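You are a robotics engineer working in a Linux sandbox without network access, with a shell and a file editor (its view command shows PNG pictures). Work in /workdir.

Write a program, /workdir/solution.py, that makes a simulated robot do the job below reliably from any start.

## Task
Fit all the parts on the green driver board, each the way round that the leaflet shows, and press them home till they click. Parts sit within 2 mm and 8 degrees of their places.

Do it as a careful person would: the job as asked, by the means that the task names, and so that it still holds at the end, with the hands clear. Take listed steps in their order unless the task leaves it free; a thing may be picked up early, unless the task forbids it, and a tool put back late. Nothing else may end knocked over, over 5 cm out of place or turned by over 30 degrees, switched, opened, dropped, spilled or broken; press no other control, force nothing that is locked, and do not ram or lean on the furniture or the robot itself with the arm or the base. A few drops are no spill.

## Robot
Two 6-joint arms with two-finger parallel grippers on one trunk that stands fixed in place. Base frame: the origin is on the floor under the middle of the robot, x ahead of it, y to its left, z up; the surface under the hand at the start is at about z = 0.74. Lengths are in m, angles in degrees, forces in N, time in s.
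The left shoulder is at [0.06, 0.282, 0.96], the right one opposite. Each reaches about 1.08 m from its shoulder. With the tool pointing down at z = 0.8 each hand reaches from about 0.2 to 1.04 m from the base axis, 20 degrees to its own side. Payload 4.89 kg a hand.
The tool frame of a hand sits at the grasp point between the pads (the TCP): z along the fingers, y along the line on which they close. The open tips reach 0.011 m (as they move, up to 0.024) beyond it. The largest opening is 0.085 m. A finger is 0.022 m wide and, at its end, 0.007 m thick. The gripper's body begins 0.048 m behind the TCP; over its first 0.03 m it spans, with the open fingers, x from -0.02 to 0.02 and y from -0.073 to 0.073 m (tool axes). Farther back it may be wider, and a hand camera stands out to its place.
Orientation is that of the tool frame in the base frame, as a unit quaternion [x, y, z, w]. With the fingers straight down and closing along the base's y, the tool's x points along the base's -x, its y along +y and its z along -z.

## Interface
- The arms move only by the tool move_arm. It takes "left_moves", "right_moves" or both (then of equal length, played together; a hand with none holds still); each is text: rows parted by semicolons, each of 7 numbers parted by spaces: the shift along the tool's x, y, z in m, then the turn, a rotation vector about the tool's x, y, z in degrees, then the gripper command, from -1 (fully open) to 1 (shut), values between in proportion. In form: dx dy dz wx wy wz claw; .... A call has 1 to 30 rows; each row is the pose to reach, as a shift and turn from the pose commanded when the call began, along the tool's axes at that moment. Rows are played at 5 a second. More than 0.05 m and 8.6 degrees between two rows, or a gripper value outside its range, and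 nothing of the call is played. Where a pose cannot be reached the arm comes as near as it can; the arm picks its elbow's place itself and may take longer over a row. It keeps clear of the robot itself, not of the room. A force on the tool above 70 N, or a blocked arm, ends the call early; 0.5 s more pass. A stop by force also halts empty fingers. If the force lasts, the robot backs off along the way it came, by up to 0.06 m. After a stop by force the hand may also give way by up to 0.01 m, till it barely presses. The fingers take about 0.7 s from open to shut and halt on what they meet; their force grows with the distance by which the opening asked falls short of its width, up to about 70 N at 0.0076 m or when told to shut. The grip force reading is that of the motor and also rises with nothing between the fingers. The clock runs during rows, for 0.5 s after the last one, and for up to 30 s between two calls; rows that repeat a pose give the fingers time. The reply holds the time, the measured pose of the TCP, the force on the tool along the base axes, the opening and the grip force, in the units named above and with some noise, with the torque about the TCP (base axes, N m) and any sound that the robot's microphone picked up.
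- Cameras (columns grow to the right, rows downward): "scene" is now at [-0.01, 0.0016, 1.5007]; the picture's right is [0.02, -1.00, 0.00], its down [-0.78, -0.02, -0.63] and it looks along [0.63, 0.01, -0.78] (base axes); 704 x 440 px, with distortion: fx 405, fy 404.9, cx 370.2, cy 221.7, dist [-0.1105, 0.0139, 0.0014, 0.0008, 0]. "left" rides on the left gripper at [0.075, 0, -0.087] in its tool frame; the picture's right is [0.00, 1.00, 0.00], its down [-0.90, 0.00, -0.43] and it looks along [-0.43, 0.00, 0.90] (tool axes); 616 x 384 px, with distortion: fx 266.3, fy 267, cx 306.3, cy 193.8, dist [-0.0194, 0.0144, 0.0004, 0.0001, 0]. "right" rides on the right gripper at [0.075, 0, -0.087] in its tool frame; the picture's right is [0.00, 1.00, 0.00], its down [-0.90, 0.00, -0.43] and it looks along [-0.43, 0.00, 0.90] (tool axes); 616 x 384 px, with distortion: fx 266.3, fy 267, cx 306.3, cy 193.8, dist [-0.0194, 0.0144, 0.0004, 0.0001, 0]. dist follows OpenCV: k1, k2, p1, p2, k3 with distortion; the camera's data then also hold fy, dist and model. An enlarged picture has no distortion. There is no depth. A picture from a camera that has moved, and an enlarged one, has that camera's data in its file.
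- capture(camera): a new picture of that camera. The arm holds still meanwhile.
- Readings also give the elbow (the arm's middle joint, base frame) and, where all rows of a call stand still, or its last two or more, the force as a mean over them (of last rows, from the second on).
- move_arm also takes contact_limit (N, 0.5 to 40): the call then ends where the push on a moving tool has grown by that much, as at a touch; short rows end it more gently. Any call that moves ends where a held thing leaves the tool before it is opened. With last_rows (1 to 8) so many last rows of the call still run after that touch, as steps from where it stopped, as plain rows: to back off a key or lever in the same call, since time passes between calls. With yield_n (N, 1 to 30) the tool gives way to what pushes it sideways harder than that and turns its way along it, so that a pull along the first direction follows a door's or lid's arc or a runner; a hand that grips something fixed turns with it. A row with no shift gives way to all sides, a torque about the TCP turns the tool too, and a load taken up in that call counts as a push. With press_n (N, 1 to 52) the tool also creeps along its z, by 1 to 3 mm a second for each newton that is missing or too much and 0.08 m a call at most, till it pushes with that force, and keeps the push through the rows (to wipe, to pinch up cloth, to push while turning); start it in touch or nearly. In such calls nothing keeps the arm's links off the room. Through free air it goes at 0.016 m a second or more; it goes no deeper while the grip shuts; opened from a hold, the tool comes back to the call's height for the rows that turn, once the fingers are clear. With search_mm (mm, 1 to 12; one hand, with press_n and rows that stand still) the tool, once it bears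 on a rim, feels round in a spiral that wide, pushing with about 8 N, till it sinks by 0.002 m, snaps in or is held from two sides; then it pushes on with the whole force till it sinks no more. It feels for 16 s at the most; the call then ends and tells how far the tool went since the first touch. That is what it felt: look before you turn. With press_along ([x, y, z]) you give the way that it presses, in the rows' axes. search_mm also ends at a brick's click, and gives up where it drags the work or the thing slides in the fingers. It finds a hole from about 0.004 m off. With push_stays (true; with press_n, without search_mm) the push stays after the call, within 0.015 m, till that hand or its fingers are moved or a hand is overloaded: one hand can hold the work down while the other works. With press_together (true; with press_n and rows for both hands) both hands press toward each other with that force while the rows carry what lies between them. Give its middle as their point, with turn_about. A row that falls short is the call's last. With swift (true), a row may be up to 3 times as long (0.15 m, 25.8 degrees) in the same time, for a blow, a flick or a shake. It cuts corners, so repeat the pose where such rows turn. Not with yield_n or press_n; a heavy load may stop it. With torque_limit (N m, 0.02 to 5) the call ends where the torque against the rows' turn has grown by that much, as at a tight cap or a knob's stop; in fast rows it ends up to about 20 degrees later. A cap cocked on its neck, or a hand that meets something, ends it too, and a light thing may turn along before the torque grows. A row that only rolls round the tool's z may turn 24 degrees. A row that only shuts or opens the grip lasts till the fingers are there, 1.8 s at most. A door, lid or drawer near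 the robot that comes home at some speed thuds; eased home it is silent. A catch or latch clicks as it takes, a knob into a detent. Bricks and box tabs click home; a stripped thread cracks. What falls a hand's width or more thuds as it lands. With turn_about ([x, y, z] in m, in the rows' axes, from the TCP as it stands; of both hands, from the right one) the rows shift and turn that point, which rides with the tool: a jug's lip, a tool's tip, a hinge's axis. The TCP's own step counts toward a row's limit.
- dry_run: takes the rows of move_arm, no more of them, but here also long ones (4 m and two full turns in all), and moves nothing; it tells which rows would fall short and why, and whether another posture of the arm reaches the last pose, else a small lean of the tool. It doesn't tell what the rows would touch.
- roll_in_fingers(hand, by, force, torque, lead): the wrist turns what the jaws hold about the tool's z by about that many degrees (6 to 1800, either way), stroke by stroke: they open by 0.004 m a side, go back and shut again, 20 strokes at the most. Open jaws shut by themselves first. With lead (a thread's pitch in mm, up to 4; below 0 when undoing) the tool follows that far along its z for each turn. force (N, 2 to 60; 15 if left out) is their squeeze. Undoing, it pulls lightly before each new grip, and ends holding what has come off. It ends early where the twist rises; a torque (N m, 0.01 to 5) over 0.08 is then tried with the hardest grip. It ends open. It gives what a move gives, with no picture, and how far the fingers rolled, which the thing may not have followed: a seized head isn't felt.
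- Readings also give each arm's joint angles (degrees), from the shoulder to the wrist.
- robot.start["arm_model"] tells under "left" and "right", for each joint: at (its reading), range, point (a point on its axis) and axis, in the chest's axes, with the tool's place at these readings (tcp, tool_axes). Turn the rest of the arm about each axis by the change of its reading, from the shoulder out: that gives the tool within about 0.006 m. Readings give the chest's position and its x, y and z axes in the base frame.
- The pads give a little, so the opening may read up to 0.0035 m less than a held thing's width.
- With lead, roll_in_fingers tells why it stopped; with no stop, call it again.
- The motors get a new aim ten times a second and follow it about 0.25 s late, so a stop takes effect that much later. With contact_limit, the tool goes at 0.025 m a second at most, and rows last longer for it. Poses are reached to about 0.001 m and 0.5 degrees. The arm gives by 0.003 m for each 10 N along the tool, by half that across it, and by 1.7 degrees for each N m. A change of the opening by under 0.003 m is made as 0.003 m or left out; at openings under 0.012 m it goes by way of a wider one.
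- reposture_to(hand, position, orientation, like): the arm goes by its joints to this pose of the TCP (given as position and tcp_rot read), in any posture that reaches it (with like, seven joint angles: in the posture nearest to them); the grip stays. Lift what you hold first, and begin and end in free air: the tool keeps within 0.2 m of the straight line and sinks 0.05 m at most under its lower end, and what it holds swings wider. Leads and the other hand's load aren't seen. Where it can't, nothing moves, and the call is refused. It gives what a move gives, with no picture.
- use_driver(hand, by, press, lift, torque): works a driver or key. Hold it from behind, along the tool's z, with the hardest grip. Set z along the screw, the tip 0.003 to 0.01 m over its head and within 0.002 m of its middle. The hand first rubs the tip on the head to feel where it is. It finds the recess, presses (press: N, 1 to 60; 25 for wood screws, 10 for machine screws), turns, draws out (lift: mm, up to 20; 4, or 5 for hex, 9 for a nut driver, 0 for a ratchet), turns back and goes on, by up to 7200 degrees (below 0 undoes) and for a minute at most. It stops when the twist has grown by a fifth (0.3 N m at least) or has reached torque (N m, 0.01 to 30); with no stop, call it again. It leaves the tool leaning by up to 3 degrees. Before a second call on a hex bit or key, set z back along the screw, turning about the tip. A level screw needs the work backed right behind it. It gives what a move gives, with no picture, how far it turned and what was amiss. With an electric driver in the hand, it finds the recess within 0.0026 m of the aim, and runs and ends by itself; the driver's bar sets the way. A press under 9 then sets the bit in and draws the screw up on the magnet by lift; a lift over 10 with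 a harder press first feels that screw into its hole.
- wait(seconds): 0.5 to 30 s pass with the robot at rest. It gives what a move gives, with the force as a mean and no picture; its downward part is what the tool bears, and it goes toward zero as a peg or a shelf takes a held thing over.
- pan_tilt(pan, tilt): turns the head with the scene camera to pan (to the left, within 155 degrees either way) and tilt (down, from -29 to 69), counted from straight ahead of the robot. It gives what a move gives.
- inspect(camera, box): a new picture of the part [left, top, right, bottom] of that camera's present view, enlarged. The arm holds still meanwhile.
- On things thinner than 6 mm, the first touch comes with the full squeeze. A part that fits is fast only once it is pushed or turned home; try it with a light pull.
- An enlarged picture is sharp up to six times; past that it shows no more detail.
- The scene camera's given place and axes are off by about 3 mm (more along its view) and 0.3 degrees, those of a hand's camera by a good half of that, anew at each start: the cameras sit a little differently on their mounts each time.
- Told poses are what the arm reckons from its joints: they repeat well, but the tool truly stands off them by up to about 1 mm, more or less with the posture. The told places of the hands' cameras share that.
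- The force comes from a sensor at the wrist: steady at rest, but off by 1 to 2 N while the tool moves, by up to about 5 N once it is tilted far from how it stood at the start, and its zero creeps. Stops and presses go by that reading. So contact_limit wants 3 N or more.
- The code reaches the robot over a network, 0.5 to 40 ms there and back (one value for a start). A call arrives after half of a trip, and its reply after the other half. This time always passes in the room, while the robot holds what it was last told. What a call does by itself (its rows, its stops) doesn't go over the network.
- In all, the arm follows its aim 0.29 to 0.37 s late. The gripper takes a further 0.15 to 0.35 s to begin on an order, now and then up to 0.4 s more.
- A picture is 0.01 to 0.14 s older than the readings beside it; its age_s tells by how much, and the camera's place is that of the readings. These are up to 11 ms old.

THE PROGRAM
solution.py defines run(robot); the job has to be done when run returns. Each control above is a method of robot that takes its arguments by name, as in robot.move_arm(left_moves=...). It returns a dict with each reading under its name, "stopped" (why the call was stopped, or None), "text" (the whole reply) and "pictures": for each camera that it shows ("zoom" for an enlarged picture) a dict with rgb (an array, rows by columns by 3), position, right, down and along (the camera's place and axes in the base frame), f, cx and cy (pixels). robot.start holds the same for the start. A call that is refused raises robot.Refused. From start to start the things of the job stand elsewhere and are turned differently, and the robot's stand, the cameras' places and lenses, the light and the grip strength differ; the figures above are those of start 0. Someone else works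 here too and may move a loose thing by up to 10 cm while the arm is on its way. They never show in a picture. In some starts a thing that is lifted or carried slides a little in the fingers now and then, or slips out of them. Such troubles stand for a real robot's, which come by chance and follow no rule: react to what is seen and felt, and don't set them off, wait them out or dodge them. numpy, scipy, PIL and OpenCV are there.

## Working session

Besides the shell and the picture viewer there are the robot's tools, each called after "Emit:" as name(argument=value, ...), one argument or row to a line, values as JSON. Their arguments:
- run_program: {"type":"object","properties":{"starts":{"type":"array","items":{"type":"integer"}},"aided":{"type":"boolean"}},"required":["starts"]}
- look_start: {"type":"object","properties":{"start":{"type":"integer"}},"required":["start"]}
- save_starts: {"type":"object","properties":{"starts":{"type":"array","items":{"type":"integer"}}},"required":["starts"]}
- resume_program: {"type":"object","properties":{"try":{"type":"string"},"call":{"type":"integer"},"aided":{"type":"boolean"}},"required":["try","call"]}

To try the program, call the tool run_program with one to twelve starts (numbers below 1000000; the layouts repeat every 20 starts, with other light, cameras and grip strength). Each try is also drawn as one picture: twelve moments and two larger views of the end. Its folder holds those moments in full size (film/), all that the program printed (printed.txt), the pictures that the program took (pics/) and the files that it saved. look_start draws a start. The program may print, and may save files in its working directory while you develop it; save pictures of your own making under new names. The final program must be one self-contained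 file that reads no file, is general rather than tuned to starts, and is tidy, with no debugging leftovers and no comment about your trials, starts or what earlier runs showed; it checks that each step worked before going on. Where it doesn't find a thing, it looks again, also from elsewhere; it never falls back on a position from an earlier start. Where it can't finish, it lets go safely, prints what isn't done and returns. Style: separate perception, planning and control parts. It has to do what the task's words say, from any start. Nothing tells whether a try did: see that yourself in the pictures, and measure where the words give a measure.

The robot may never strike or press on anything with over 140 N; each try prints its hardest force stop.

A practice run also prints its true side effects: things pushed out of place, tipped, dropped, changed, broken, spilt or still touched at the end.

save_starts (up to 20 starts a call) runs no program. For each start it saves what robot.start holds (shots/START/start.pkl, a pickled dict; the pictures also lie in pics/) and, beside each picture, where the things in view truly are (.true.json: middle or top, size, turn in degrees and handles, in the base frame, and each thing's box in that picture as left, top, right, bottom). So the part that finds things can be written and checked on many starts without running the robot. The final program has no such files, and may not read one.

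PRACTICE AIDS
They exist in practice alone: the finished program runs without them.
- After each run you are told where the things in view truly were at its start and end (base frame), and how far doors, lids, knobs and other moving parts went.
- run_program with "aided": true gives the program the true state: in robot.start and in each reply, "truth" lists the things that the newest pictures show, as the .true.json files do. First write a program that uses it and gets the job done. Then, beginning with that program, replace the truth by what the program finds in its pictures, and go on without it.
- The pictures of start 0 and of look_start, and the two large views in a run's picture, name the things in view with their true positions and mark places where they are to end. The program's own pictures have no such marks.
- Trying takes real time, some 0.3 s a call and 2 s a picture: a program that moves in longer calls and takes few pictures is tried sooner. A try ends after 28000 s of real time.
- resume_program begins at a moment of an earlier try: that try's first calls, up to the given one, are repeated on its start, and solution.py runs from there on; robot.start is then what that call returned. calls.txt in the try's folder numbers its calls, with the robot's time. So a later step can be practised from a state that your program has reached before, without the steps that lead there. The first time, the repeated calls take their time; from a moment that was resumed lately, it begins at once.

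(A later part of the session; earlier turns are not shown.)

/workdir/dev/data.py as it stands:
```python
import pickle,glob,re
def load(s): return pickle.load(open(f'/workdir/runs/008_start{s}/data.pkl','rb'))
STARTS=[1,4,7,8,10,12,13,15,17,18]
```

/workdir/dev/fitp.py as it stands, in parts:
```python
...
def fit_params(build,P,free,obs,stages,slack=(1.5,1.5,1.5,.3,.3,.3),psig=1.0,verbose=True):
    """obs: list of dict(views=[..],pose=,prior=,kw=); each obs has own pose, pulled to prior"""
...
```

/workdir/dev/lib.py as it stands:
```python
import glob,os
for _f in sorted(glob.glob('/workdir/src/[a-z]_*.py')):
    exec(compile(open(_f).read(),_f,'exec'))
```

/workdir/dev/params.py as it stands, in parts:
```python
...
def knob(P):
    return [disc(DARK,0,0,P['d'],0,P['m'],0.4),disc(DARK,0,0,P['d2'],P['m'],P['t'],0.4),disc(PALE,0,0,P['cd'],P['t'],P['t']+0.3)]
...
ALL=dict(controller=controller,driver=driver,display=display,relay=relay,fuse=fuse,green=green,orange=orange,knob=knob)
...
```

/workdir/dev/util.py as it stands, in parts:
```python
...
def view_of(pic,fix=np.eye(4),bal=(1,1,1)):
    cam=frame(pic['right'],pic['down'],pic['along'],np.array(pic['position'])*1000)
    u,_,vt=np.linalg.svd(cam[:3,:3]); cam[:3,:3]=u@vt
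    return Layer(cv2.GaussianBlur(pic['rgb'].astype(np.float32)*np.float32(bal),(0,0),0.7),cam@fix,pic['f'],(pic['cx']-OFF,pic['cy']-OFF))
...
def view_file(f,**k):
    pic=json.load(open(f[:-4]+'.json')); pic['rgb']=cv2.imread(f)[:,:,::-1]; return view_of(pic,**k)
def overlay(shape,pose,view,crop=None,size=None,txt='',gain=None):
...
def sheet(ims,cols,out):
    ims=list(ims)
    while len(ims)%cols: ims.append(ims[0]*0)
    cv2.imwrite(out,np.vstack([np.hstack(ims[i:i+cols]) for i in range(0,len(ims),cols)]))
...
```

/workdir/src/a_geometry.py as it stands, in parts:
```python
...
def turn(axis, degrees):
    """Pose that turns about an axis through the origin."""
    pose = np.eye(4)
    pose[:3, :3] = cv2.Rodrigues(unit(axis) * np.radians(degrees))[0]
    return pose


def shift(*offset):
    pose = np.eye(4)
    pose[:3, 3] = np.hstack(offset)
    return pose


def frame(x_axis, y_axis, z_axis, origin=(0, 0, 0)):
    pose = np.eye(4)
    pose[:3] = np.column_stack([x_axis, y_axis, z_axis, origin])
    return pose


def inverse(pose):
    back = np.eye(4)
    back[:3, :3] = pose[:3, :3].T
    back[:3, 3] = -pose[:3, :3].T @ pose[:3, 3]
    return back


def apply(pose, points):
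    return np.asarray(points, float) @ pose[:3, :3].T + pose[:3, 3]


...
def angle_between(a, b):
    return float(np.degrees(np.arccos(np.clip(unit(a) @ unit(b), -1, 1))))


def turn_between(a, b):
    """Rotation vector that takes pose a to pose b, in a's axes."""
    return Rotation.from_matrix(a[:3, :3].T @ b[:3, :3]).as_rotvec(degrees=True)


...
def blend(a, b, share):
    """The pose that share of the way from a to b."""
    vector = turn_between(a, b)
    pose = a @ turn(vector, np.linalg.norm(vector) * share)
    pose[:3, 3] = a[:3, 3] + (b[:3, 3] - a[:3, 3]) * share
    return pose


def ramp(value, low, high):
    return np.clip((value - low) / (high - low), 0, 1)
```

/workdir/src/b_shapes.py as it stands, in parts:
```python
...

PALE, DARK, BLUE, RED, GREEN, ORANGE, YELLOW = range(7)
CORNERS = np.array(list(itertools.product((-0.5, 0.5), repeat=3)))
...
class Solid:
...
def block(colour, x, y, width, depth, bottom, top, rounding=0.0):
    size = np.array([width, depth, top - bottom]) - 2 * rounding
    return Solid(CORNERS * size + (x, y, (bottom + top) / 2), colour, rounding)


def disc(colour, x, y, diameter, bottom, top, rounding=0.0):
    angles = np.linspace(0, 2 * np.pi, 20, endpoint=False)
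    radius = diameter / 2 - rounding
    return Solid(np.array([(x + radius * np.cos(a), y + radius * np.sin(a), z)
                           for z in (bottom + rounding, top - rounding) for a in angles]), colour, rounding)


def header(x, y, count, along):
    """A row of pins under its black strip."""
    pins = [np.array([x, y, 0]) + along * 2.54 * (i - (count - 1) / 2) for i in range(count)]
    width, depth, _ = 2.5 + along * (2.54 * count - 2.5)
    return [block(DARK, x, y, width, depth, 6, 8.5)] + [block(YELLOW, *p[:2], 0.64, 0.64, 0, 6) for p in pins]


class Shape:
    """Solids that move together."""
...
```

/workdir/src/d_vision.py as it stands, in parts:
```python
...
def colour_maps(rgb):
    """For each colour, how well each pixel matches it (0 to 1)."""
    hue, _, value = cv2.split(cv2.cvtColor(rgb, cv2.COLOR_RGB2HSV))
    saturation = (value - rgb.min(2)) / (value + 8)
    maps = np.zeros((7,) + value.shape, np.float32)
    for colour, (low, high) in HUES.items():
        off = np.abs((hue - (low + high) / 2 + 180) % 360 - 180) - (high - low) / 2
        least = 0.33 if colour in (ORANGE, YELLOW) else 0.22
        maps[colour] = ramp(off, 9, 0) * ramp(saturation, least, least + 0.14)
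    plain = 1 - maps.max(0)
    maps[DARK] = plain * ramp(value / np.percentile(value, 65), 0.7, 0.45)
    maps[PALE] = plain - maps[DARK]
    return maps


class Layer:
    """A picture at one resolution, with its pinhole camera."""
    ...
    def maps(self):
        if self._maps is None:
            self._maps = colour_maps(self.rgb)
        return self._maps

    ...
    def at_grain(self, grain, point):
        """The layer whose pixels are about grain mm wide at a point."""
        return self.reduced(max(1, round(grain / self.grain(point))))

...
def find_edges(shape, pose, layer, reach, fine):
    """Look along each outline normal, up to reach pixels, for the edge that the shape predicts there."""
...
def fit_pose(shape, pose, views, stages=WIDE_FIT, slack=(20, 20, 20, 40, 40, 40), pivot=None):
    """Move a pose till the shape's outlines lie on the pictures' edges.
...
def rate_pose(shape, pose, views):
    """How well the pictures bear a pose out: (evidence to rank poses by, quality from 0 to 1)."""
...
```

View /workdir/tmp/a.png

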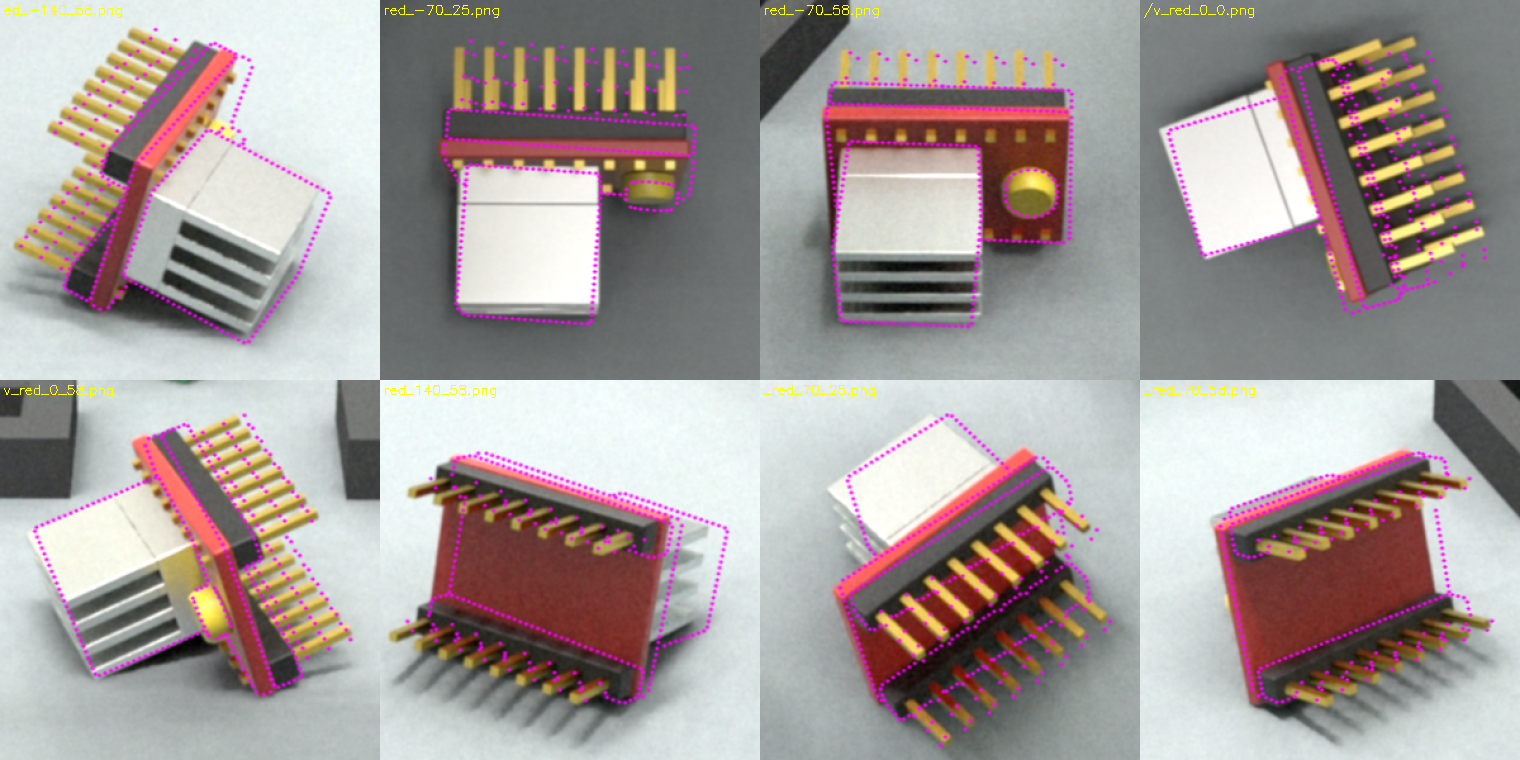

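```bash
cd /workdir/dev && cat > t6.py <<'E'
from fitp import *
from params import *
import pickle
FIX=pickle.load(open('../tmp/fix0.pkl','rb')); p0=pickle.load(open('../tmp/p0.pkl','rb'))
k='driver'; p,fs=p0[k]; P=dict(ALL[k].P,hy=3.5); sh=Shape(ALL[k](P))
best=[]
for dx in (-1.5,-1,-0.5,0,0.5,1,1.5):
    vs=[view_file(f,fix=FIX['right']@shift(dx,0,0)) for f in fs]; q=fit_pose(sh,p,vs); best.append((rate_pose(sh,q,vs),dx,q)); print(dx,np.round(best[-1][0],2))
_,dx,q=max(best,key=lambda b:b[0][0]); FIX['right']=FIX['right']@shift(dx,0,0)
vs=[view_file(f,fix=FIX['right']) for f in fs]
obs=[dict(views=[v],pose=q.copy(),prior=q) for v in vs]
for it in range(3):
    P=fit_params(ALL[k],P,'bw bd bt row hy hw hd ht py pd pt'.split(),obs,[(0.25,6),(0.12,6),(0.12,5)],slack=(.5,.5,.5,.15,.15,.15),verbose=it==2)
    sh=Shape(ALL[k](P)); q=fit_pose(sh,q,vs,NEAR_FIT)
    for o in obs: o['prior']=q
print(apply(q,sh.middle),angle_between(q[:3,2],Z),rate_pose(sh,q,vs))
k='green'; p,fs=p0[k]; P=dict(ALL[k].P,b=6,t=19,tw=13.2,td=6); sh=Shape(ALL[k](P))
vs=[view_file(f,fix=FIX['right']) for f in fs]; q=fit_pose(sh,p,vs)
obs=[dict(views=[v],pose=q.copy(),prior=q) for v in vs]
for it in range(3):
    P=fit_params(ALL[k],P,'w d b t ty tw td pitch ew eb et sy sd'.split(),obs,[(0.25,6),(0.12,6),(0.12,5)],slack=(.5,.5,.5,.15,.15,.15),verbose=it==2)
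    sh=Shape(ALL[k](P)); q=fit_pose(sh,q,vs,NEAR_FIT)
    for o in obs: o['prior']=q
import glob
fs=sorted(glob.glob('../runs/005_start0/v_knob*.png')); vs=[view_file(f,fix=FIX['right']) for f in fs]
P=dict(knob.P); sh=Shape(knob(P)); q=fit_pose(sh,shift(527,-44,748),vs,slack=(5,5,5,.1,.1,.1))
obs=[dict(views=[v],pose=q.copy(),prior=q) for v in vs]
for it in range(3): P=fit_params(knob,P,list(P),obs,[(0.25,6),(0.12,6),(0.12,5)],slack=(.5,.5,.5,.15,.15,.15),verbose=it==2)
sh=Shape(knob(P))
sheet([overlay(sh,o['pose'],v,300,380) for v,o in zip(vs,obs)],3,'../tmp/a.png')
E
time python t6.py
```

```text
-1.5 [15.84  0.34]
-1 [59.19  0.44]
-0.5 [73.27  0.46]
0 [8.38 0.3 ]
0.5 [-11.78   0.26]
1 [-34.81   0.26]
1.5 [-46.54   0.25]
med resid 0.094 {'bw': 15.94, 'bd': 20.58, 'bt': 9.99, 'row': 6.38, 'hy': 2.87, 'hw': 8.77, 'hd': 11.9, 'ht': 21.83, 'py': -7.12, 'pd': 4.67, 'pt': 12.09}
[ 685.22426896 -128.64614977  757.29109366] 106.64945833682876 (np.float64(85.89151967656323), 0.5039474506378777)
med resid 0.045 {'w': 14.92, 'd': 11.89, 'b': 6.0, 't': 18.72, 'ty': -0.02, 'tw': 13.18, 'td': 6.15, 'pitch': 5.01, 'ew': 3.31, 'eb': 8.95, 'et': 14.31, 'sy': -1.5, 'sd': 3.56}
med resid 0.18 {'d': 16.81, 'm': 11.95, 'd2': 15.37, 't': 15.05, 'cd': 12.49}
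real	0m10.102s
user	0m8.724s
sys	0m0.977s
```

View /workdir/tmp/a.png

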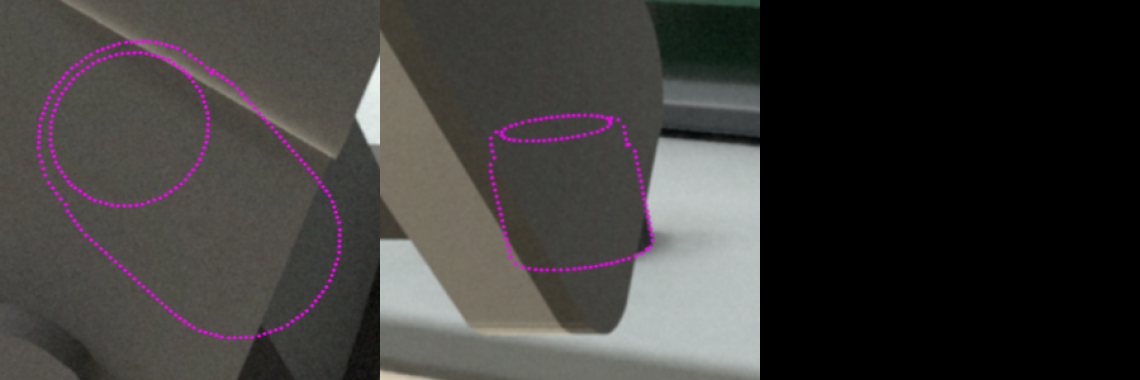

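```bash
cd /workdir/dev && cat > t7.py <<'E'
from fitp import *
from params import *
from data import *
cal=pickle.load(open('../tmp/cal.pkl','rb'))
def cview(e,s):
    v=view_of(e['pic']); tool=np.eye(4); tool[:3,:3]=e['R']; tool[:3,3]=e['p']*1000
    v.camera=tool@inverse(cal[s,e['side']])@inverse(tool)@v.camera; return v
def part_views(s):
    d=load(s); es=[e for e in d['log'] if isinstance(e['tag'],dict)]
    return [(a['tag'],[cview(a,s),cview(b,s)],a['side']) for a,b in zip(es[::2],es[1::2])]
if __name__=='__main__':
    P=dict(knob.P); sh=Shape(knob(P)); obs=[]; extra=[]
    for s in (4,10,7,12):
        for t,vs,side in part_views(s):
            if 'knob' not in t['name']: continue
            if t['tilt']==0 and s in (4,10):
                q=fit_pose(sh,shift(np.array(t['centre'])*1000-[0,0,7.5]),vs,slack=(5,5,5,.1,.1,.1))
                obs+=[dict(views=[v],pose=q.copy(),prior=q) for v in vs]
            elif t['tilt']: extra+=vs; print(t)
    for it in range(3): P=fit_params(knob,P,list(P),obs,[(0.25,6),(0.12,6),(0.12,5)],slack=(.5,.5,.5,.15,.15,.15),verbose=it==2)
    sh=Shape(knob(P))
    sheet([overlay(sh,o['pose'],o['views'][0],300,380) for o in obs[::2]]+[overlay(sh,None,v,300,380) for v in extra],4,'../tmp/a.png')
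E
time python t7.py
```

```text
{'name': 'black knob', 'centre': [0.451, -0.162, 0.748], 'size': [0.017, 0.017, 0.015], 'yaw': -105.0, 'tilt': 90, 'foot_top_z': [0.739, 0.758]}
{'name': 'black knob', 'centre': [0.407, 0.132, 0.748], 'size': [0.017, 0.017, 0.015], 'yaw': -83.0, 'tilt': 90, 'foot_top_z': [0.739, 0.758]}
med resid 0.051 {'d': 17.14, 'm': 12.07, 'd2': 15.4, 't': 14.96, 'cd': 12.6}
real	0m2.714s
user	0m2.094s
sys	0m0.608s
```

View /workdir/tmp/a.png

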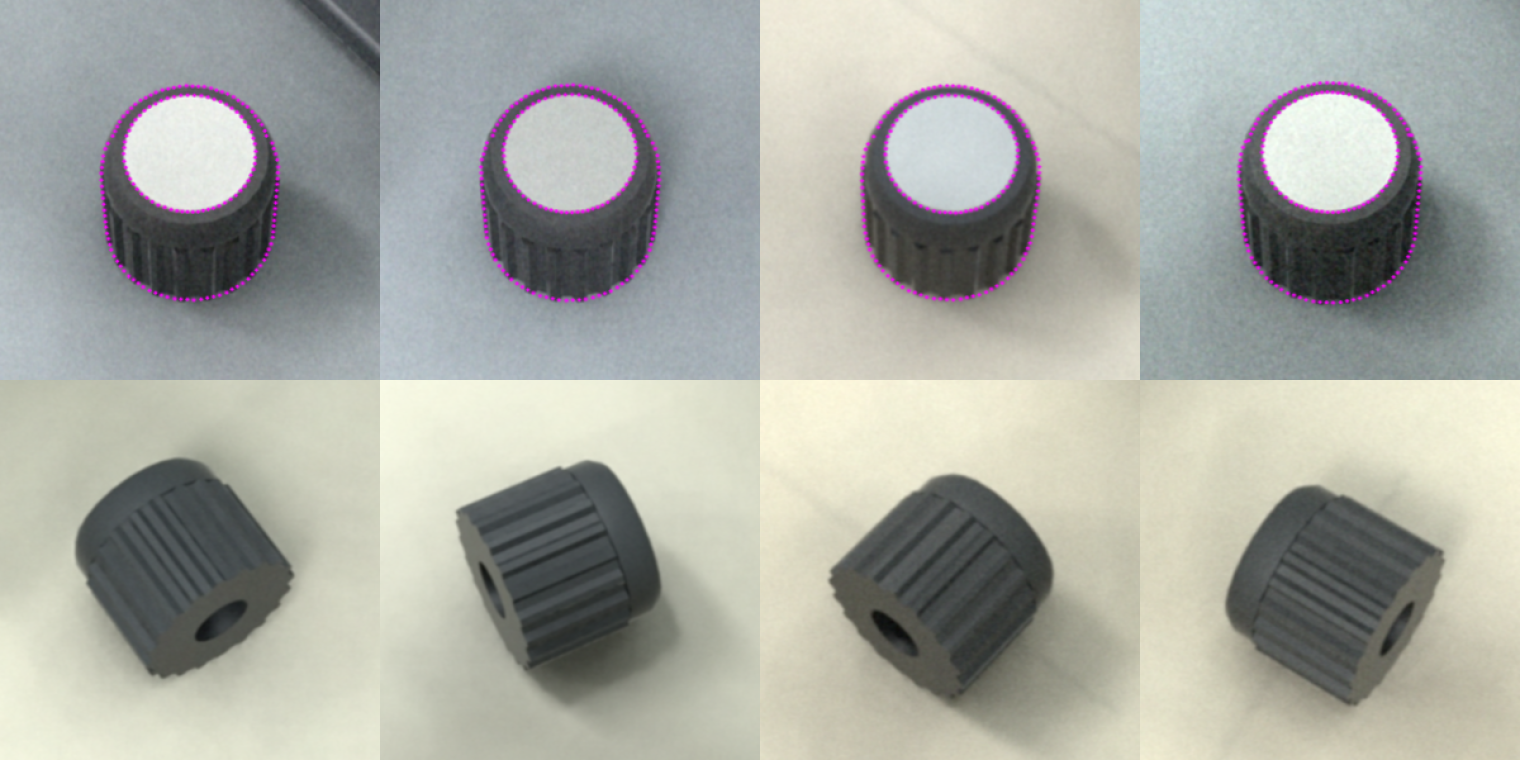

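```bash
cd /workdir && python - <<'E'
s=open('src/b_shapes.py').read()
s=s.replace("PALE, DARK, BLUE, RED, GREEN, ORANGE, YELLOW = range(7)","PALE, DARK, BLUE, RED, GREEN, ORANGE, YELLOW, LACQUER = range(8)")
open('src/b_shapes.py','w').write(s)
s=open('src/d_vision.py').read()
s=s.replace("np.zeros((7,) + value.shape","np.zeros((8,) + value.shape").replace("    maps[PALE] = plain - maps[DARK]\n","    maps[PALE] = plain - maps[DARK]\n    maps[LACQUER] = maps[GREEN]\n")
open('src/d_vision.py','w').write(s)
E
cd dev && cat > t8.py <<'E'
from t7 import *
import glob
def board(P):
    b,t=P['b'],P['t']; w=P['sw']
    S=[block(LACQUER,0,0,P['W'],P['D'],b-1.6,b)]
    def strip(x,y,n,al):
        L=2.54*n+P['ex']; return block(DARK,x,y,*((L,w) if al=='x' else (w,L)),b,t)
    S+=[strip(P['cx'],P['ny']+s*P['cr'],14,'x') for s in(-1,1)]
    S+=[strip(P['dx'],P['ny']+P['d1'],7,'x')]+[strip(P['dx']+s*P['d2'],P['ny']-P['d3'],2,'x') for s in(-1,1)]
    for x in (P['x1'],P['x2'],P['x3']):
        S+=[strip(x+s*P['dr'],P['my'],8,'y') for s in(-1,1)]+[block(GREEN,x,P['fy'],P['gw'],P['gd'],b,P['gt']),disc(YELLOW,x,P['yy'],P['yd'],b,b+0.05)]
    for y in (P['my'],P['ry']): S+=[strip(P['rx']+s*P['rr'],y,6,'y') for s in(-1,1)]
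    S+=[block(DARK,P['fx'],P['my'],P['fw'],P['fd'],b,t),block(ORANGE,P['fx'],P['fy'],P['ow'],P['gd'],b,P['gt'])]
    for x in (P['k1'],P['k2']): S+=[block(BLUE,x,P['ny'],P['kw'],P['kw'],b,P['kt'],0.3),disc(PALE,x,P['ny'],P['sd'],P['kt'],P['st']-1.5),disc(PALE,x,P['ny'],P['se'],P['st']-1.5,P['st'])]
    for x in (P['c1'],P['c2']): S+=[disc(DARK,x,P['cy'],P['cd'],b,P['ct']),disc(PALE,x,P['cy'],P['ce'],P['ct'],P['ct']+0.1)]
    S+=[disc(PALE,sx*P['qx'],sy*P['qy'],P['qd'],b,P['qt']) for sx in(-1,1) for sy in (-1,1)]
    return S
board.P=dict(b=27,t=35,sw=5.1,W=228,D=146,ex=2.5,cx=-66,ny=-42,cr=7.62,dx=2,d1=12,d2=10.4,d3=12,x1=8,x2=48,x3=88,dr=6.35,my=8,fy=52,gw=17.7,gd=10.5,gt=35,yy=-7,yd=4,ry=48,rx=-40,rr=6,fx=-86,fw=18.5,fd=5.2,ow=12.7,k1=52,k2=90,kw=12,kt=35,sd=6,se=4.4,st=45,c1=28,c2=68,cy=27,cd=6.3,ct=38,ce=5.2,qx=109,qy=68,qd=4.6,qt=28)
if __name__=='__main__':
    FIX=pickle.load(open('../tmp/fix0.pkl','rb'))
    vs=[view_file(f,fix=FIX['left']) for f in sorted(glob.glob('../runs/004_start0/pics/0[123]*zoom.png')) if int(f.split('/')[-1][:3])>15]
    B=shift(660,55,740)@turn(Z,-90); obs=[dict(views=vs,pose=B.copy(),prior=B)]
    for s in (4,10):
        d=load(s); b=[t for t in d['things'] if t['name']=='green driver board'][0]
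        B=shift(b['centre'][0]*1000,b['centre'][1]*1000,740)@turn(Z,-90)
        obs+=[dict(views=[cview(e,s)],pose=B.copy(),prior=B) for e in d['log'] if e['tag']=='board' and e['pic']['f']>300]
    P=board.P
    P=fit_params(board,P,['b','t','W','D','qx','qy','qt','gt','kt'],obs,[(0.7,7)]*4+[(0.4,6)]*2,slack=(1,1,.3,.1,.1,.1),psig=5)
    for it in range(2): P=fit_params(board,P,list(P),obs,[(0.35,6),(0.2,5),(0.15,5)],slack=(1,1,.3,.1,.1,.1))
    for o in obs: print((o['pose']-o['prior'])[:3,3].round(2),turn_between(o['prior'],o['pose']).round(2))
    sh=Shape(board(P)); pickle.dump(P,open('../tmp/PB.pkl','wb'))
    sheet([overlay(sh,o['pose'],o['views'][i],size=900) for o,i in ((obs[0],6),(obs[0],5),(obs[1],0),(obs[4],0))],2,'../tmp/a.png')
E
time python t8.py
```

```text
med resid 0.381 {'b': 30.34, 't': 30.69, 'sw': 5.1, 'W': 218.16, 'D': 139.44, 'ex': 2.5, 'cx': -66.0, 'ny': -42.0, 'cr': 7.62, 'dx': 2.0, 'd1': 12.0, 'd2': 10.4, 'd3': 12.0, 'x1': 8.0, 'x2': 48.0, 'x3': 88.0, 'dr': 6.35, 'my': 8.0, 'fy': 52.0, 'gw': 17.7, 'gd': 10.5, 'gt': 35.21, 'yy': -7.0, 'yd': 4.0, 'ry': 48.0, 'rx': -40.0, 'rr': 6.0, 'fx': -86.0, 'fw': 18.5, 'fd': 5.2, 'ow': 12.7, 'k1': 52.0, 'k2': 90.0, 'kw': 12.0, 'kt': 36.76, 'sd': 6.0, 'se': 4.4, 'st': 45.0, 'c1': 28.0, 'c2': 68.0, 'cy': 27.0, 'cd': 6.3, 'ct': 38.0, 'ce': 5.2, 'qx': 109.46, 'qy': 67.6, 'qd': 4.6, 'qt': 28.03}
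med resid 0.162 {'b': 29.74, 't': 33.28, 'sw': 3.67, 'W': 218.73, 'D': 139.3, 'ex': 1.84, 'cx': -66.53, 'ny': -41.97, 'cr': 7.78, 'dx': 2.02, 'd1': 12.41, 'd2': 10.4, 'd3': 11.92, 'x1': 7.93, 'x2': 47.81, 'x3': 87.77, 'dr': 6.45, 'my': 8.47, 'fy': 52.09, 'gw': 17.25, 'gd': 10.61, 'gt': 34.86, 'yy': -6.82, 'yd': 4.53, 'ry': 48.28, 'rx': -40.19, 'rr': 5.81, 'fx': -86.2, 'fw': 17.19, 'fd': 5.05, 'ow': 12.74, 'k1': 51.89, 'k2': 89.83, 'kw': 11.81, 'kt': 37.44, 'sd': 3.76, 'se': 4.21, 'st': 46.54, 'c1': 27.52, 'c2': 67.98, 'cy': 26.8, 'cd': 6.26, 'ct': 35.6, 'ce': 5.21, 'qx': 110.2, 'qy': 67.37, 'qd': 5.06, 'qt': 28.03}
med resid 0.15 {'b': 29.64, 't': 33.8, 'sw': 3.57, 'W': 218.8, 'D': 139.32, 'ex': 1.86, 'cx': -66.47, 'ny': -42.07, 'cr': 7.67, 'dx': 2.17, 'd1': 12.45, 'd2': 10.52, 'd3': 11.8, 'x1': 7.92, 'x2': 47.81, 'x3': 87.75, 'dr': 6.45, 'my': 8.49, 'fy': 52.09, 'gw': 17.26, 'gd': 10.62, 'gt': 34.69, 'yy': -6.81, 'yd': 4.53, 'ry': 48.31, 'rx': -40.2, 'rr': 5.82, 'fx': -86.21, 'fw': 17.04, 'fd': 5.06, 'ow': 12.76, 'k1': 51.77, 'k2': 89.69, 'kw': 11.8, 'kt': 37.78, 'sd': 3.34, 'se': 4.14, 'st': 47.06, 'c1': 27.53, 'c2': 67.97, 'cy': 26.9, 'cd': 6.34, 'ct': 34.87, 'ce': 5.22, 'qx': 110.31, 'qy': 67.29, 'qd': 5.19, 'qt': 28.03}
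[0.82 0.41 1.23] [0.06 0.04 0.05]
[ 0.18  0.37 -0.16] [ 0.01 -0.01  0.16]
[ 0.57 -0.58 -0.32] [ 0.03 -0.04  0.06]
[ 1.26  0.17 -0.25] [0.01 0.   0.07]
[-0.24 -0.27 -0.47] [ 0.01  0.01 -0.04]
real	0m5.287s
user	0m5.278s
sys	0m0.285s
```

View /workdir/tmp/a.png

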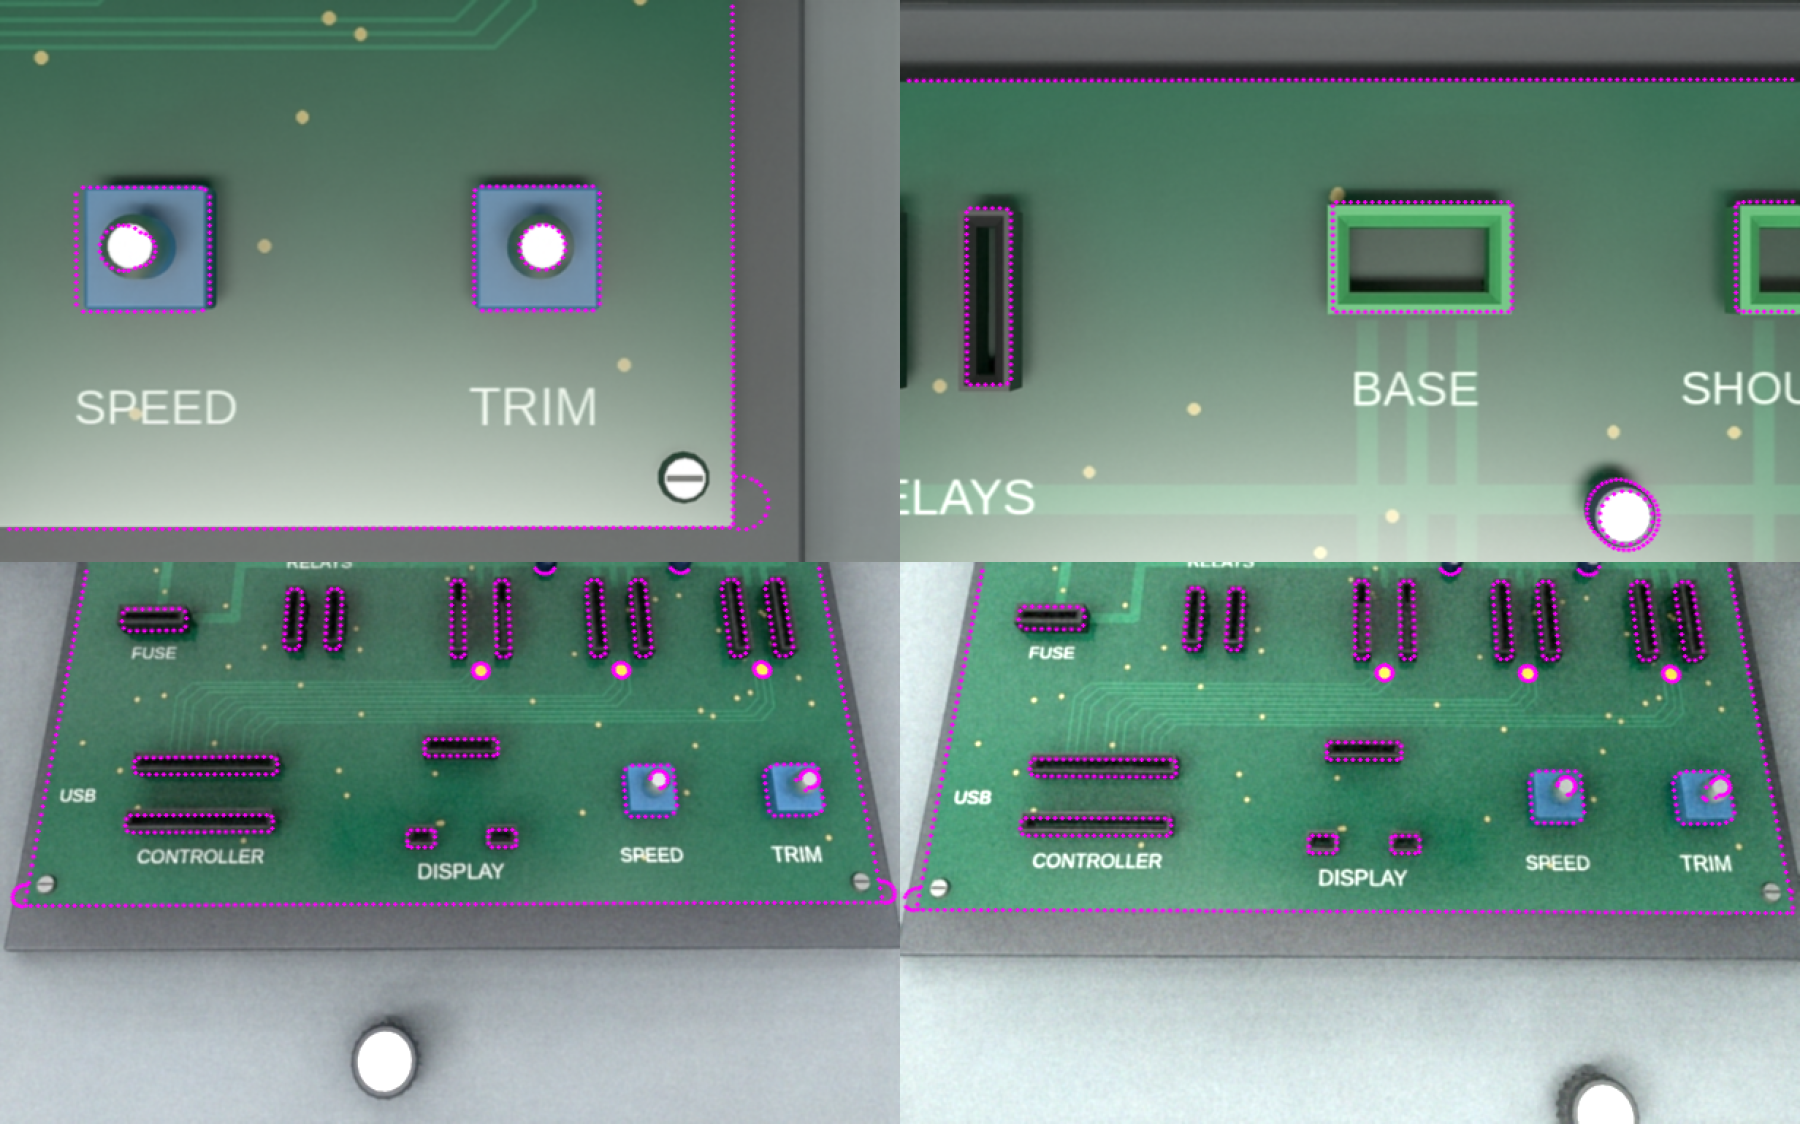

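```bash
cd /workdir && cat > src/c_models.py <<'E'


def plug(colour, ways):
    width = 5 * ways
    places = 5 * (np.arange(ways) - (ways - 1) / 2)
    tongue = Solid(np.array([(sx * (width / 2 - 0.9 - inset), sy * (3.05 - inset), z) for sx in (-1, 1) for sy in (-1, 1)
                             for inset, z in ((0.9, 0), (0, 0.9), (0, 6))]), colour)
    return [block(colour, 0, 0, width, 12, 6, 18.8, 0.5), tongue,
            *[block(DARK, x, 6.02, 3.3, 0.04, 9, 14.4) for x in places],
            *[disc(PALE, x, -1.5, 3.55, 18.8, 19.05) for x in places]]


PART_SOLIDS = {
    "controller": [block(BLUE, -2, 0, 45, 18, 8.5, 10.1, 0.2), *header(0, 7.6, 14, X), *header(0, -7.6, 14, X),
                   block(PALE, -20.4, 0, 8.1, 7.6, 10.1, 14.1, 0.5), block(PALE, -10.3, 0, 3.3, 3.3, 10.1, 11),
                   block(DARK, -1, 0, 8, 8, 10.1, 11.1), block(PALE, 11.4, 0, 4.5, 4.5, 10.1, 12)],
    "driver": [block(RED, 0, 0, 16, 20.6, 8.5, 10.1, 0.2), *header(6.35, 0, 8, Y), *header(-6.35, 0, 8, Y),
               block(PALE, 0, 3, 8.8, 12, 10.1, 21.9), disc(YELLOW, 0, -7.1, 4.7, 10.1, 12.1, 0.3)],
    "display": [block(BLUE, 0, 0, 27.9, 27.9, 8.5, 10.1, 0.2), *header(0, 12, 7, X), *header(10.45, -12, 2, X),
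                *header(-10.45, -12, 2, X), block(DARK, 0, -1, 26.6, 16.8, 10.1, 12.1),
                block(ORANGE, 0, -11.7, 12, 4.6, 10.1, 10.4)],
    "relay": [block(BLUE, 0, 0, 15.6, 19, 8.5, 24, 0.5), *header(5.95, 0, 6, Y), *header(-5.95, 0, 6, Y)],
    "fuse": [block(YELLOW, 0, 0, 18.2, 4.1, 6, 16.5, 0.4), block(YELLOW, 0, 0, 18.8, 5, 16.5, 18.5, 0.4),
             block(PALE, 4.6, 0, 5.2, 0.8, 0, 6), block(PALE, -4.6, 0, 5.2, 0.8, 0, 6)],
    "green plug": plug(GREEN, 3),
    "orange plug": plug(ORANGE, 2),
    "knob": [disc(DARK, 0, 0, 17.1, 0, 11.6, 0.2),
             Solid(np.vstack([disc(DARK, 0, 0, 16.4, 11.6, 12).points, disc(DARK, 0, 0, 14.9, 14.6, 15).points]), DARK),
             disc(PALE, 0, 0, 12.6, 15, 15.3)],
}


def tip_reach(gap):
    """How far the fingertips stand beyond the TCP at an opening."""
    return float(np.interp(gap, (0, 9, 17, 25, 34, 42.5, 53, 64, 75, 85),
                           (24.2, 24.5, 24.4, 24, 23.1, 22.2, 20.3, 17.8, 14.6, 11)))


def pad_solids(gap):
    """The two finger pads as the camera sees them, in the tool's frame."""
    tip = tip_reach(gap)
    outline = [(6.1 + 4.75 * np.cos(a), tip - 4.75 + 4.75 * np.sin(a)) for a in np.linspace(0, np.pi / 2, 5)]
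    return [Solid(np.array([(sx * x, side * (gap / 2 + y), z) for x, z in outline + [(10.85, tip - 30)]
                            for sx in (-1, 1) for y in (-0.2, 6.35)]), DARK) for side in (-1, 1)]


def finger_solids(gap):
    """Boxes round the pads and the links behind them."""
    tip, inner = tip_reach(gap), gap / 2
    spans = ((11, 0, 7, 38, 0), (8, 7, 13, 40, 7), (14, 0, 25, 62, 38))
    return [block(DARK, 0, side * (inner + (near + far) / 2), 2 * half, far - near, tip - back, tip - front)
            for side in (-1, 1) for half, near, far, back, front in spans]


HAND_SOLIDS = [block(DARK, 0, 0, 36, 120, -60, -34), block(DARK, 0, 0, 40, 146, -92, -52),
               block(DARK, 0, 0, 76, 90, -150, -98), disc(DARK, 0, 0, 80, -200, -150),
               block(DARK, -43, 0, 26, 40, -124, -83), block(DARK, 69, 0, 62, 34, -130, -85)]
E
cat > src/g_control.py <<'E'


# ======================================================================================
# Control
# ======================================================================================

def camera_pose(picture):
    pose = frame(picture["right"], picture["down"], picture["along"], np.array(picture["position"]) * 1000)
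    pose[:3, :3] = Rotation.from_matrix(pose[:3, :3]).as_matrix()
    return pose


def straight(start, end, step=45, swing=8):
    """Poses along the straight way between two poses."""
    count = max(np.linalg.norm(end[:3, 3] - start[:3, 3]) / step, np.linalg.norm(turn_between(start, end)) / swing)
    count = max(1, int(np.ceil(count)))
    return [blend(start, end, (i + 1) / count) for i in range(count)]


class Arm:
    """One arm with its gripper and its camera."""

    def __init__(self, robot, side):
        self.robot, self.side = robot, side
        self.read(robot.start)
        self.opening = 85
        picture = robot.start["pictures"][side]
        self.mount = inverse(self.pose) @ camera_pose(picture)
        self.lens = picture["f"], np.array([picture["cx"], picture["cy"]]), np.array(picture["rgb"].shape[1::-1])
        self.camera_fix = np.eye(4)
        self.white = np.ones(3, np.float32)

    def read(self, reply):
        self.pose = shift(np.array(reply[f"{self.side}_position"]) * 1000)
        self.pose[:3, :3] = Rotation.from_quat(reply[f"{self.side}_tcp_rot"]).as_matrix()
        self.gap = reply[f"{self.side}_finger_gap"] * 1000
        self.force = np.array(reply[f"{self.side}_wrist_force"])
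        self.reply = reply

    def play(self, poses, **options):
        """Go through the poses, one a row.  Returns why the arm stopped early, or None."""
        claw = np.clip(1 - self.opening / 42.5, -1, 1)
        for first in range(0, len(poses), 30):
            back = inverse(self.pose)
            rows = [(*(back @ pose)[:3, 3] / 1000, *turn_between(self.pose, pose), claw)
                    for pose in poses[first:first + 30]]
            text = "; ".join(" ".join(f"{value:.5f}" for value in row) for row in rows)
            self.read(self.robot.move_arm(**{f"{self.side}_moves": text}, **options))
            if self.reply["stopped"]:
                return self.reply["stopped"]
        return None

    def go(self, pose, step=45, **options):
        return self.play(straight(self.pose, pose, step) + [pose], **options)

    def set_opening(self, opening):
        self.opening = opening
        self.play([self.pose])

    def look(self, point, width):
        """An enlarged picture round a point, that many mm wide there."""
        f, centre, size = self.lens
        local = apply(inverse(self.pose @ self.mount), point)
        half = np.clip(width / 2 * f / local[2], 52, size[0] / 2) * size / size[0]
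        middle = np.clip(centre + f * local[:2] / local[2], half, size - half)
        return self.enlarge([int(value) for value in np.round(np.hstack([middle - half, middle + half]))])

    def enlarge(self, box):
        picture = self.robot.inspect(camera=self.side, box=box)["pictures"]["zoom"]
        rgb = cv2.GaussianBlur(picture["rgb"].astype(np.float32) * self.white, (0, 0), 0.7)
        view = Layer(rgb, camera_pose(picture) @ self.camera_fix, picture["f"], (picture["cx"], picture["cy"]))
        view.tool, view.gap = self.pose, self.gap
        return view
E
cat > dev/build.py <<'E'
import glob,sys
parts=[open(f).read() for f in sorted(glob.glob('/workdir/src/[a-z]_*.py'))]
for f in sys.argv[1:]: parts.append('\n\n'+open(f).read())
open('/workdir/solution.py','w').write(''.join(parts))
E
cat > dev/x0.py <<'E'
import pickle,time
DOWN=np.diag([-1.,1,-1,1])
def tool_at(p,yaw=0,tilt=0): return shift(p)@turn(Z,yaw)@DOWN@turn(Y,tilt)
def support(sh,p,vs):
    t=0
    for v in vs:
        L=v.at_grain(0.2,apply(p,sh.middle)); e=find_edges(sh,p,L,4,True)
        t+=(np.exp(-(e.offsets/1.5)**2)*ramp(e.strengths,0.03,0.15)).mean()/len(vs)
    return t
def calibrate(A):
    vs=[A.enlarge(b) for b in ([130,215,250,290],[365,215,485,290])]
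    for v in vs: v.camera=inverse(A.pose)@v.camera
    sh=Shape(pad_solids(85.1)); cam=vs[0].camera; c=[]
    for d in itertools.product((-1.5,1.5),(-1.5,1.5),(-3,0,3)):
        p=fit_pose(sh,shift(d),vs,stages=((0.7,6,3),(0.35,5,2),(0.12,5,3)),slack=(3,3,3,.1,.1,.1),pivot=cam[:3,3]+d); c.append((support(sh,p,vs),p))
    c.sort(key=lambda c:-c[0]); p=c[0][1]
    print(A.side,'cal',np.round([a for a,_ in c],2),(apply(p,cam[:3,3])-cam[:3,3]).round(2))
    A.camera_fix=inverse(cam)@inverse(p)@cam
def pack(v): return dict(rgb=np.clip(v.rgb,0,255).astype(np.uint8),camera=v.camera,f=v.f,centre=v.centre,tool=v.tool,gap=v.gap)
def aim(A,p,dist,yaw,tilt):
    T=tool_at((0,0,0),yaw,tilt); C=T@A.mount
    return shift(np.array(p)-C[:3,3]-C[:3,2]*dist)@T
E
cat > dev/x1.py <<'E'
def run(robot):
    L=Arm(robot,'left'); R=Arm(robot,'right'); log=[]
    B=shift(660,55,740)@turn(Z,-90)
    L.go(tool_at((400,450,1050)))
    R.go(tool_at((380,-200,800))); calibrate(R)
    for A,O in ((R,L),(L,R)):
        if A is L:
            R.go(shift(0,0,150)@R.pose); R.go(tool_at((400,-450,1050))); L.go(tool_at((360,120,800))); calibrate(L)
        A.go(shift(0,0,100)@A.pose)
        T=[(52,-42,35),(8,8,33),(48,45,33),(160,55,14)] if A is R else [(-66,-42,33),(2,-42,33),(-63,8,33),(-63,50,33),(-200,55,14),(-270,-15,14)]
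        for t in T:
            p=apply(B,t)
            for yaw,tilt in ((0,0),(60,-25),(-60,-25)):
                A.go(aim(A,p,175,yaw,tilt)); log.append((t,A.side,pack(A.look(p,85))))
        A.go(shift(0,0,60)@A.pose)
    A=L; A.opening=0
    for t in ((-20,-25,28),(-66,-34.4,34),(8,52,34),(52,-42,45),(-40,28,28),(-200,62,16),(-200,-100,8),(0,-250,0)):
        p=apply(B,t); A.go(tool_at((*p[:2],860))); A.go(tool_at(p+[0,0,24.2+10]))
        A.go(tool_at(p+[0,0,24.2-8]),step=2,contact_limit=3); print(t,(A.pose[2,3]-740-24.2).round(2),A.force); A.go(tool_at((*p[:2],860)))
    pickle.dump(log,open('log.pkl','wb'))
E
cd dev && python build.py x0.py x1.py && python -c "
from lib import *
DOWN=np.diag([-1.,1,-1,1]); T=DOWN@turn(Y,-25); print(T[:3,0],T[:3,2])"
```

```text
[-0.90630779  0.         -0.42261826] [ 0.42261826  0.         -0.90630779]
```

Emit:
run_program(
  starts=[0],
)

```text
start 0: the program ran to its end; ended at 161 s after 105 calls; force stops 0; side effects: none; picture: runs/009_start0/film.png
truly, at the start (base frame, m): controller module middle [0.502, 0.258, 0.755], turned -17.0 degrees; red driver module middle [0.685, -0.128, 0.755], turned 110.0 degrees; red driver module middle [0.794, -0.024, 0.755], turned 119.0 degrees; red driver module middle [0.766, -0.179, 0.755], turned 72.0 degrees; display module middle [0.484, 0.167, 0.746], turned -105.0 degrees; blue relay middle [0.696, 0.218, 0.756], turned 76.0 degrees; blue relay middle [0.77, 0.28, 0.756], turned 128.0 degrees; yellow blade fuse middle [0.705, 0.36, 0.75], turned 103.0 degrees; green terminal plug middle [0.749, -0.125, 0.754], turned -36.0 degrees; green terminal plug middle [0.786, 0.034, 0.754], turned -151.0 degrees; green terminal plug middle [0.816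, -0.214, 0.754], turned -129.0 degrees; orange terminal plug middle [0.626, 0.207, 0.753], turned 66.0 degrees; black knob middle [0.527, -0.044, 0.755], turned -117.0 degrees; black knob middle [0.419, -0.05, 0.747], turned 174.0 degrees; teal t-shirt middle [0.655, 0.529, 0.779], its own corners (two of the hem, then the upper outer ends) [[0.65, 0.449, 0.746], [0.632, 0.524, 0.745], [0.753, 0.546, 0.745], [0.582, 0.468, 0.747]], the middle of its top edge [0.708, 0.621, 0.746], 17% lying open; white basket middle [0.665, 0.52, 0.78], turned 0.0 degrees
truly, at the end (base frame, m): controller module middle [0.502, 0.258, 0.755], turned -17.0 degrees; red driver module middle [0.685, -0.128, 0.755], turned 110.0 degrees; red driver module middle [0.794, -0.024, 0.755], turned 119.0 degrees; red driver module middle [0.766, -0.179, 0.755], turned 72.0 degrees; display module middle [0.484, 0.167, 0.746], turned -105.0 degrees; blue relay middle [0.696, 0.218, 0.756], turned 76.0 degrees; blue relay middle [0.77, 0.28, 0.756], turned 128.0 degrees; yellow blade fuse middle [0.705, 0.36, 0.75], turned 103.0 degrees; green terminal plug middle [0.749, -0.125, 0.754], turned -36.0 degrees; green terminal plug middle [0.786, 0.034, 0.754], turned -151.0 degrees; green terminal plug middle [0.816, -0.214, 0.754], turned -129.0 degrees; orange terminal plug middle [0.626, 0.207, 0.753], turned 66.0 degrees; black knob middle [0.527, -0.044, 0.755], turned -117.0 degrees; black knob middle [0.419, -0.05, 0.747], turned 174.0 degrees; green driver board middle [0.66, 0.055, 0.767], turned -90.0 degrees; grey work board middle [0.66, 0.055, 0.747], turned -90.0 degrees
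right cal [0.71 0.71 0.71 0.71 0.71 0.71 0.71 0.71 0.7  0.7  0.7  0.7 ] [ 0.27  0.52 -1.08]
left cal [0.93 0.93 0.93 0.93 0.93 0.93 0.92 0.92 0.92 0.92 0.92 0.92] [ 1.14 -0.26 -0.12]
(-20, -25, 28) 27.9 [-1.   0.7  0.7]
(-66, -34.4, 34) 36.1 [-0.7  0.1  0.8]
(8, 52, 34) 35.9 [-1.   0.4 -0.1]
(52, -42, 45) 45.3 [-0.6 -0.6  0.9]
(-40, 28, 28) 27.8 [-1.   0.1  1.2]
(-200, 62, 16) 14.8 [-1.2  0.6  0.1]
(-200, -100, 8) 7.8 [-0.6 -0.2  0.1]
(0, -250, 0) -0.2 [ 0.1 -0.2 -0.2]
```

```bash
cd /workdir/dev && cat >> util.py <<'E'
def unpack(d):
    v=Layer(d['rgb'].astype(np.float32),d['camera'],d['f'],d['centre']); v.tool=d.get('tool'); v.gap=d.get('gap'); return v
E
cat > t9.py <<'E'
from t8 import *
log=pickle.load(open('../runs/009_start0/log.pkl','rb'))
B=shift(660,55,740)@turn(Z,-90)
obs=[dict(views=[unpack(d)],pose=B.copy(),prior=B) for t,side,d in log if abs(t[0])<120]
P=dict(board.P,b=28,t=36,gt=36,W=220,D=140,qx=105,qy=65,qt=29.2,kt=35,st=45.3,ct=38)
for it in range(3): P=fit_params(board,P,[k for k in P if k not in('b','t','gt','W','D','st')],obs,[(0.35,6),(0.2,5),(0.15,5)],slack=(.5,.5,.3,.1,.1,.1),verbose=it==2)
print(np.array([np.r_[(o['pose']-o['prior'])[:3,3],turn_between(o['prior'],o['pose'])] for o in obs]).round(2))
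sh=Shape(board(P)); pickle.dump(P,open('../tmp/PB.pkl','wb'))
st=[unpack(d) for t,side,d in log if abs(t[0])>120]
sheet([overlay(sh,obs[i]['pose'],obs[i]['views'][0]) for i in (1,3,7,9,13,17)]+[overlay(sh,None,st[i]) for i in (1,4,7)],3,'../tmp/a.png')
E
time python t9.py
```

```text
med resid 0.064 {'b': 28.0, 't': 36.0, 'sw': 4.81, 'W': 220.0, 'D': 140.0, 'ex': 2.27, 'cx': -66.07, 'ny': -42.03, 'cr': 7.63, 'dx': 1.92, 'd1': 12.08, 'd2': 10.5, 'd3': 11.95, 'x1': 7.99, 'x2': 48.01, 'x3': 87.96, 'dr': 6.37, 'my': 8.04, 'fy': 52.08, 'gw': 17.86, 'gd': 10.61, 'gt': 36.0, 'yy': -6.54, 'yd': 4.35, 'ry': 47.98, 'rx': -40.08, 'rr': 5.79, 'fx': -85.96, 'fw': 18.78, 'fd': 5.9, 'ow': 12.75, 'k1': 51.95, 'k2': 89.87, 'kw': 11.93, 'kt': 36.03, 'sd': 5.92, 'se': 4.48, 'st': 45.3, 'c1': 28.04, 'c2': 67.98, 'cy': 27.06, 'cd': 6.03, 'ct': 34.95, 'ce': 4.99, 'qx': 104.96, 'qy': 65.14, 'qd': 4.08, 'qt': 29.62}
[[ 0.48 -0.26  0.06  0.    0.03 -0.05]
 [ 0.61  0.54  0.1  -0.07  0.01  0.02]
 [ 0.22 -1.14  0.06  0.03  0.08 -0.02]
 [ 0.3  -0.24 -0.1  -0.    0.02 -0.05]
 [ 0.52  0.97  0.02 -0.1  -0.   -0.03]
 [-0.09 -1.08  0.06  0.02  0.07 -0.04]
 [ 0.61 -0.34  0.06 -0.    0.03 -0.05]
 [ 0.49  0.8   0.25 -0.05  0.01  0.  ]
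 [ 0.2  -1.06  0.15  0.    0.11 -0.09]
 [-0.02  0.2  -0.04  0.01  0.   -0.03]
 [ 0.02  0.25 -0.13 -0.02 -0.01 -0.02]
 [ 0.27  0.08 -0.3  -0.    0.02 -0.08]
 [ 0.1   0.39 -0.02 -0.    0.01 -0.01]
 [-0.18  0.06 -0.18  0.    0.01 -0.05]
 [ 0.5  -0.02 -0.45 -0.04  0.06 -0.05]
 [-0.13  0.49 -0.1  -0.01 -0.01 -0.02]
 [-0.3   0.09 -0.05  0.   -0.03 -0.  ]
 [ 0.18  0.17 -0.6  -0.05  0.04 -0.1 ]
 [ 0.04  0.7  -0.1  -0.01 -0.01  0.01]
 [-0.46 -0.08 -0.11 -0.01 -0.    0.01]
 [ 0.17  0.23 -0.45 -0.07  0.03 -0.07]]
real	0m4.584s
user	0m4.935s
sys	0m0.410s
```

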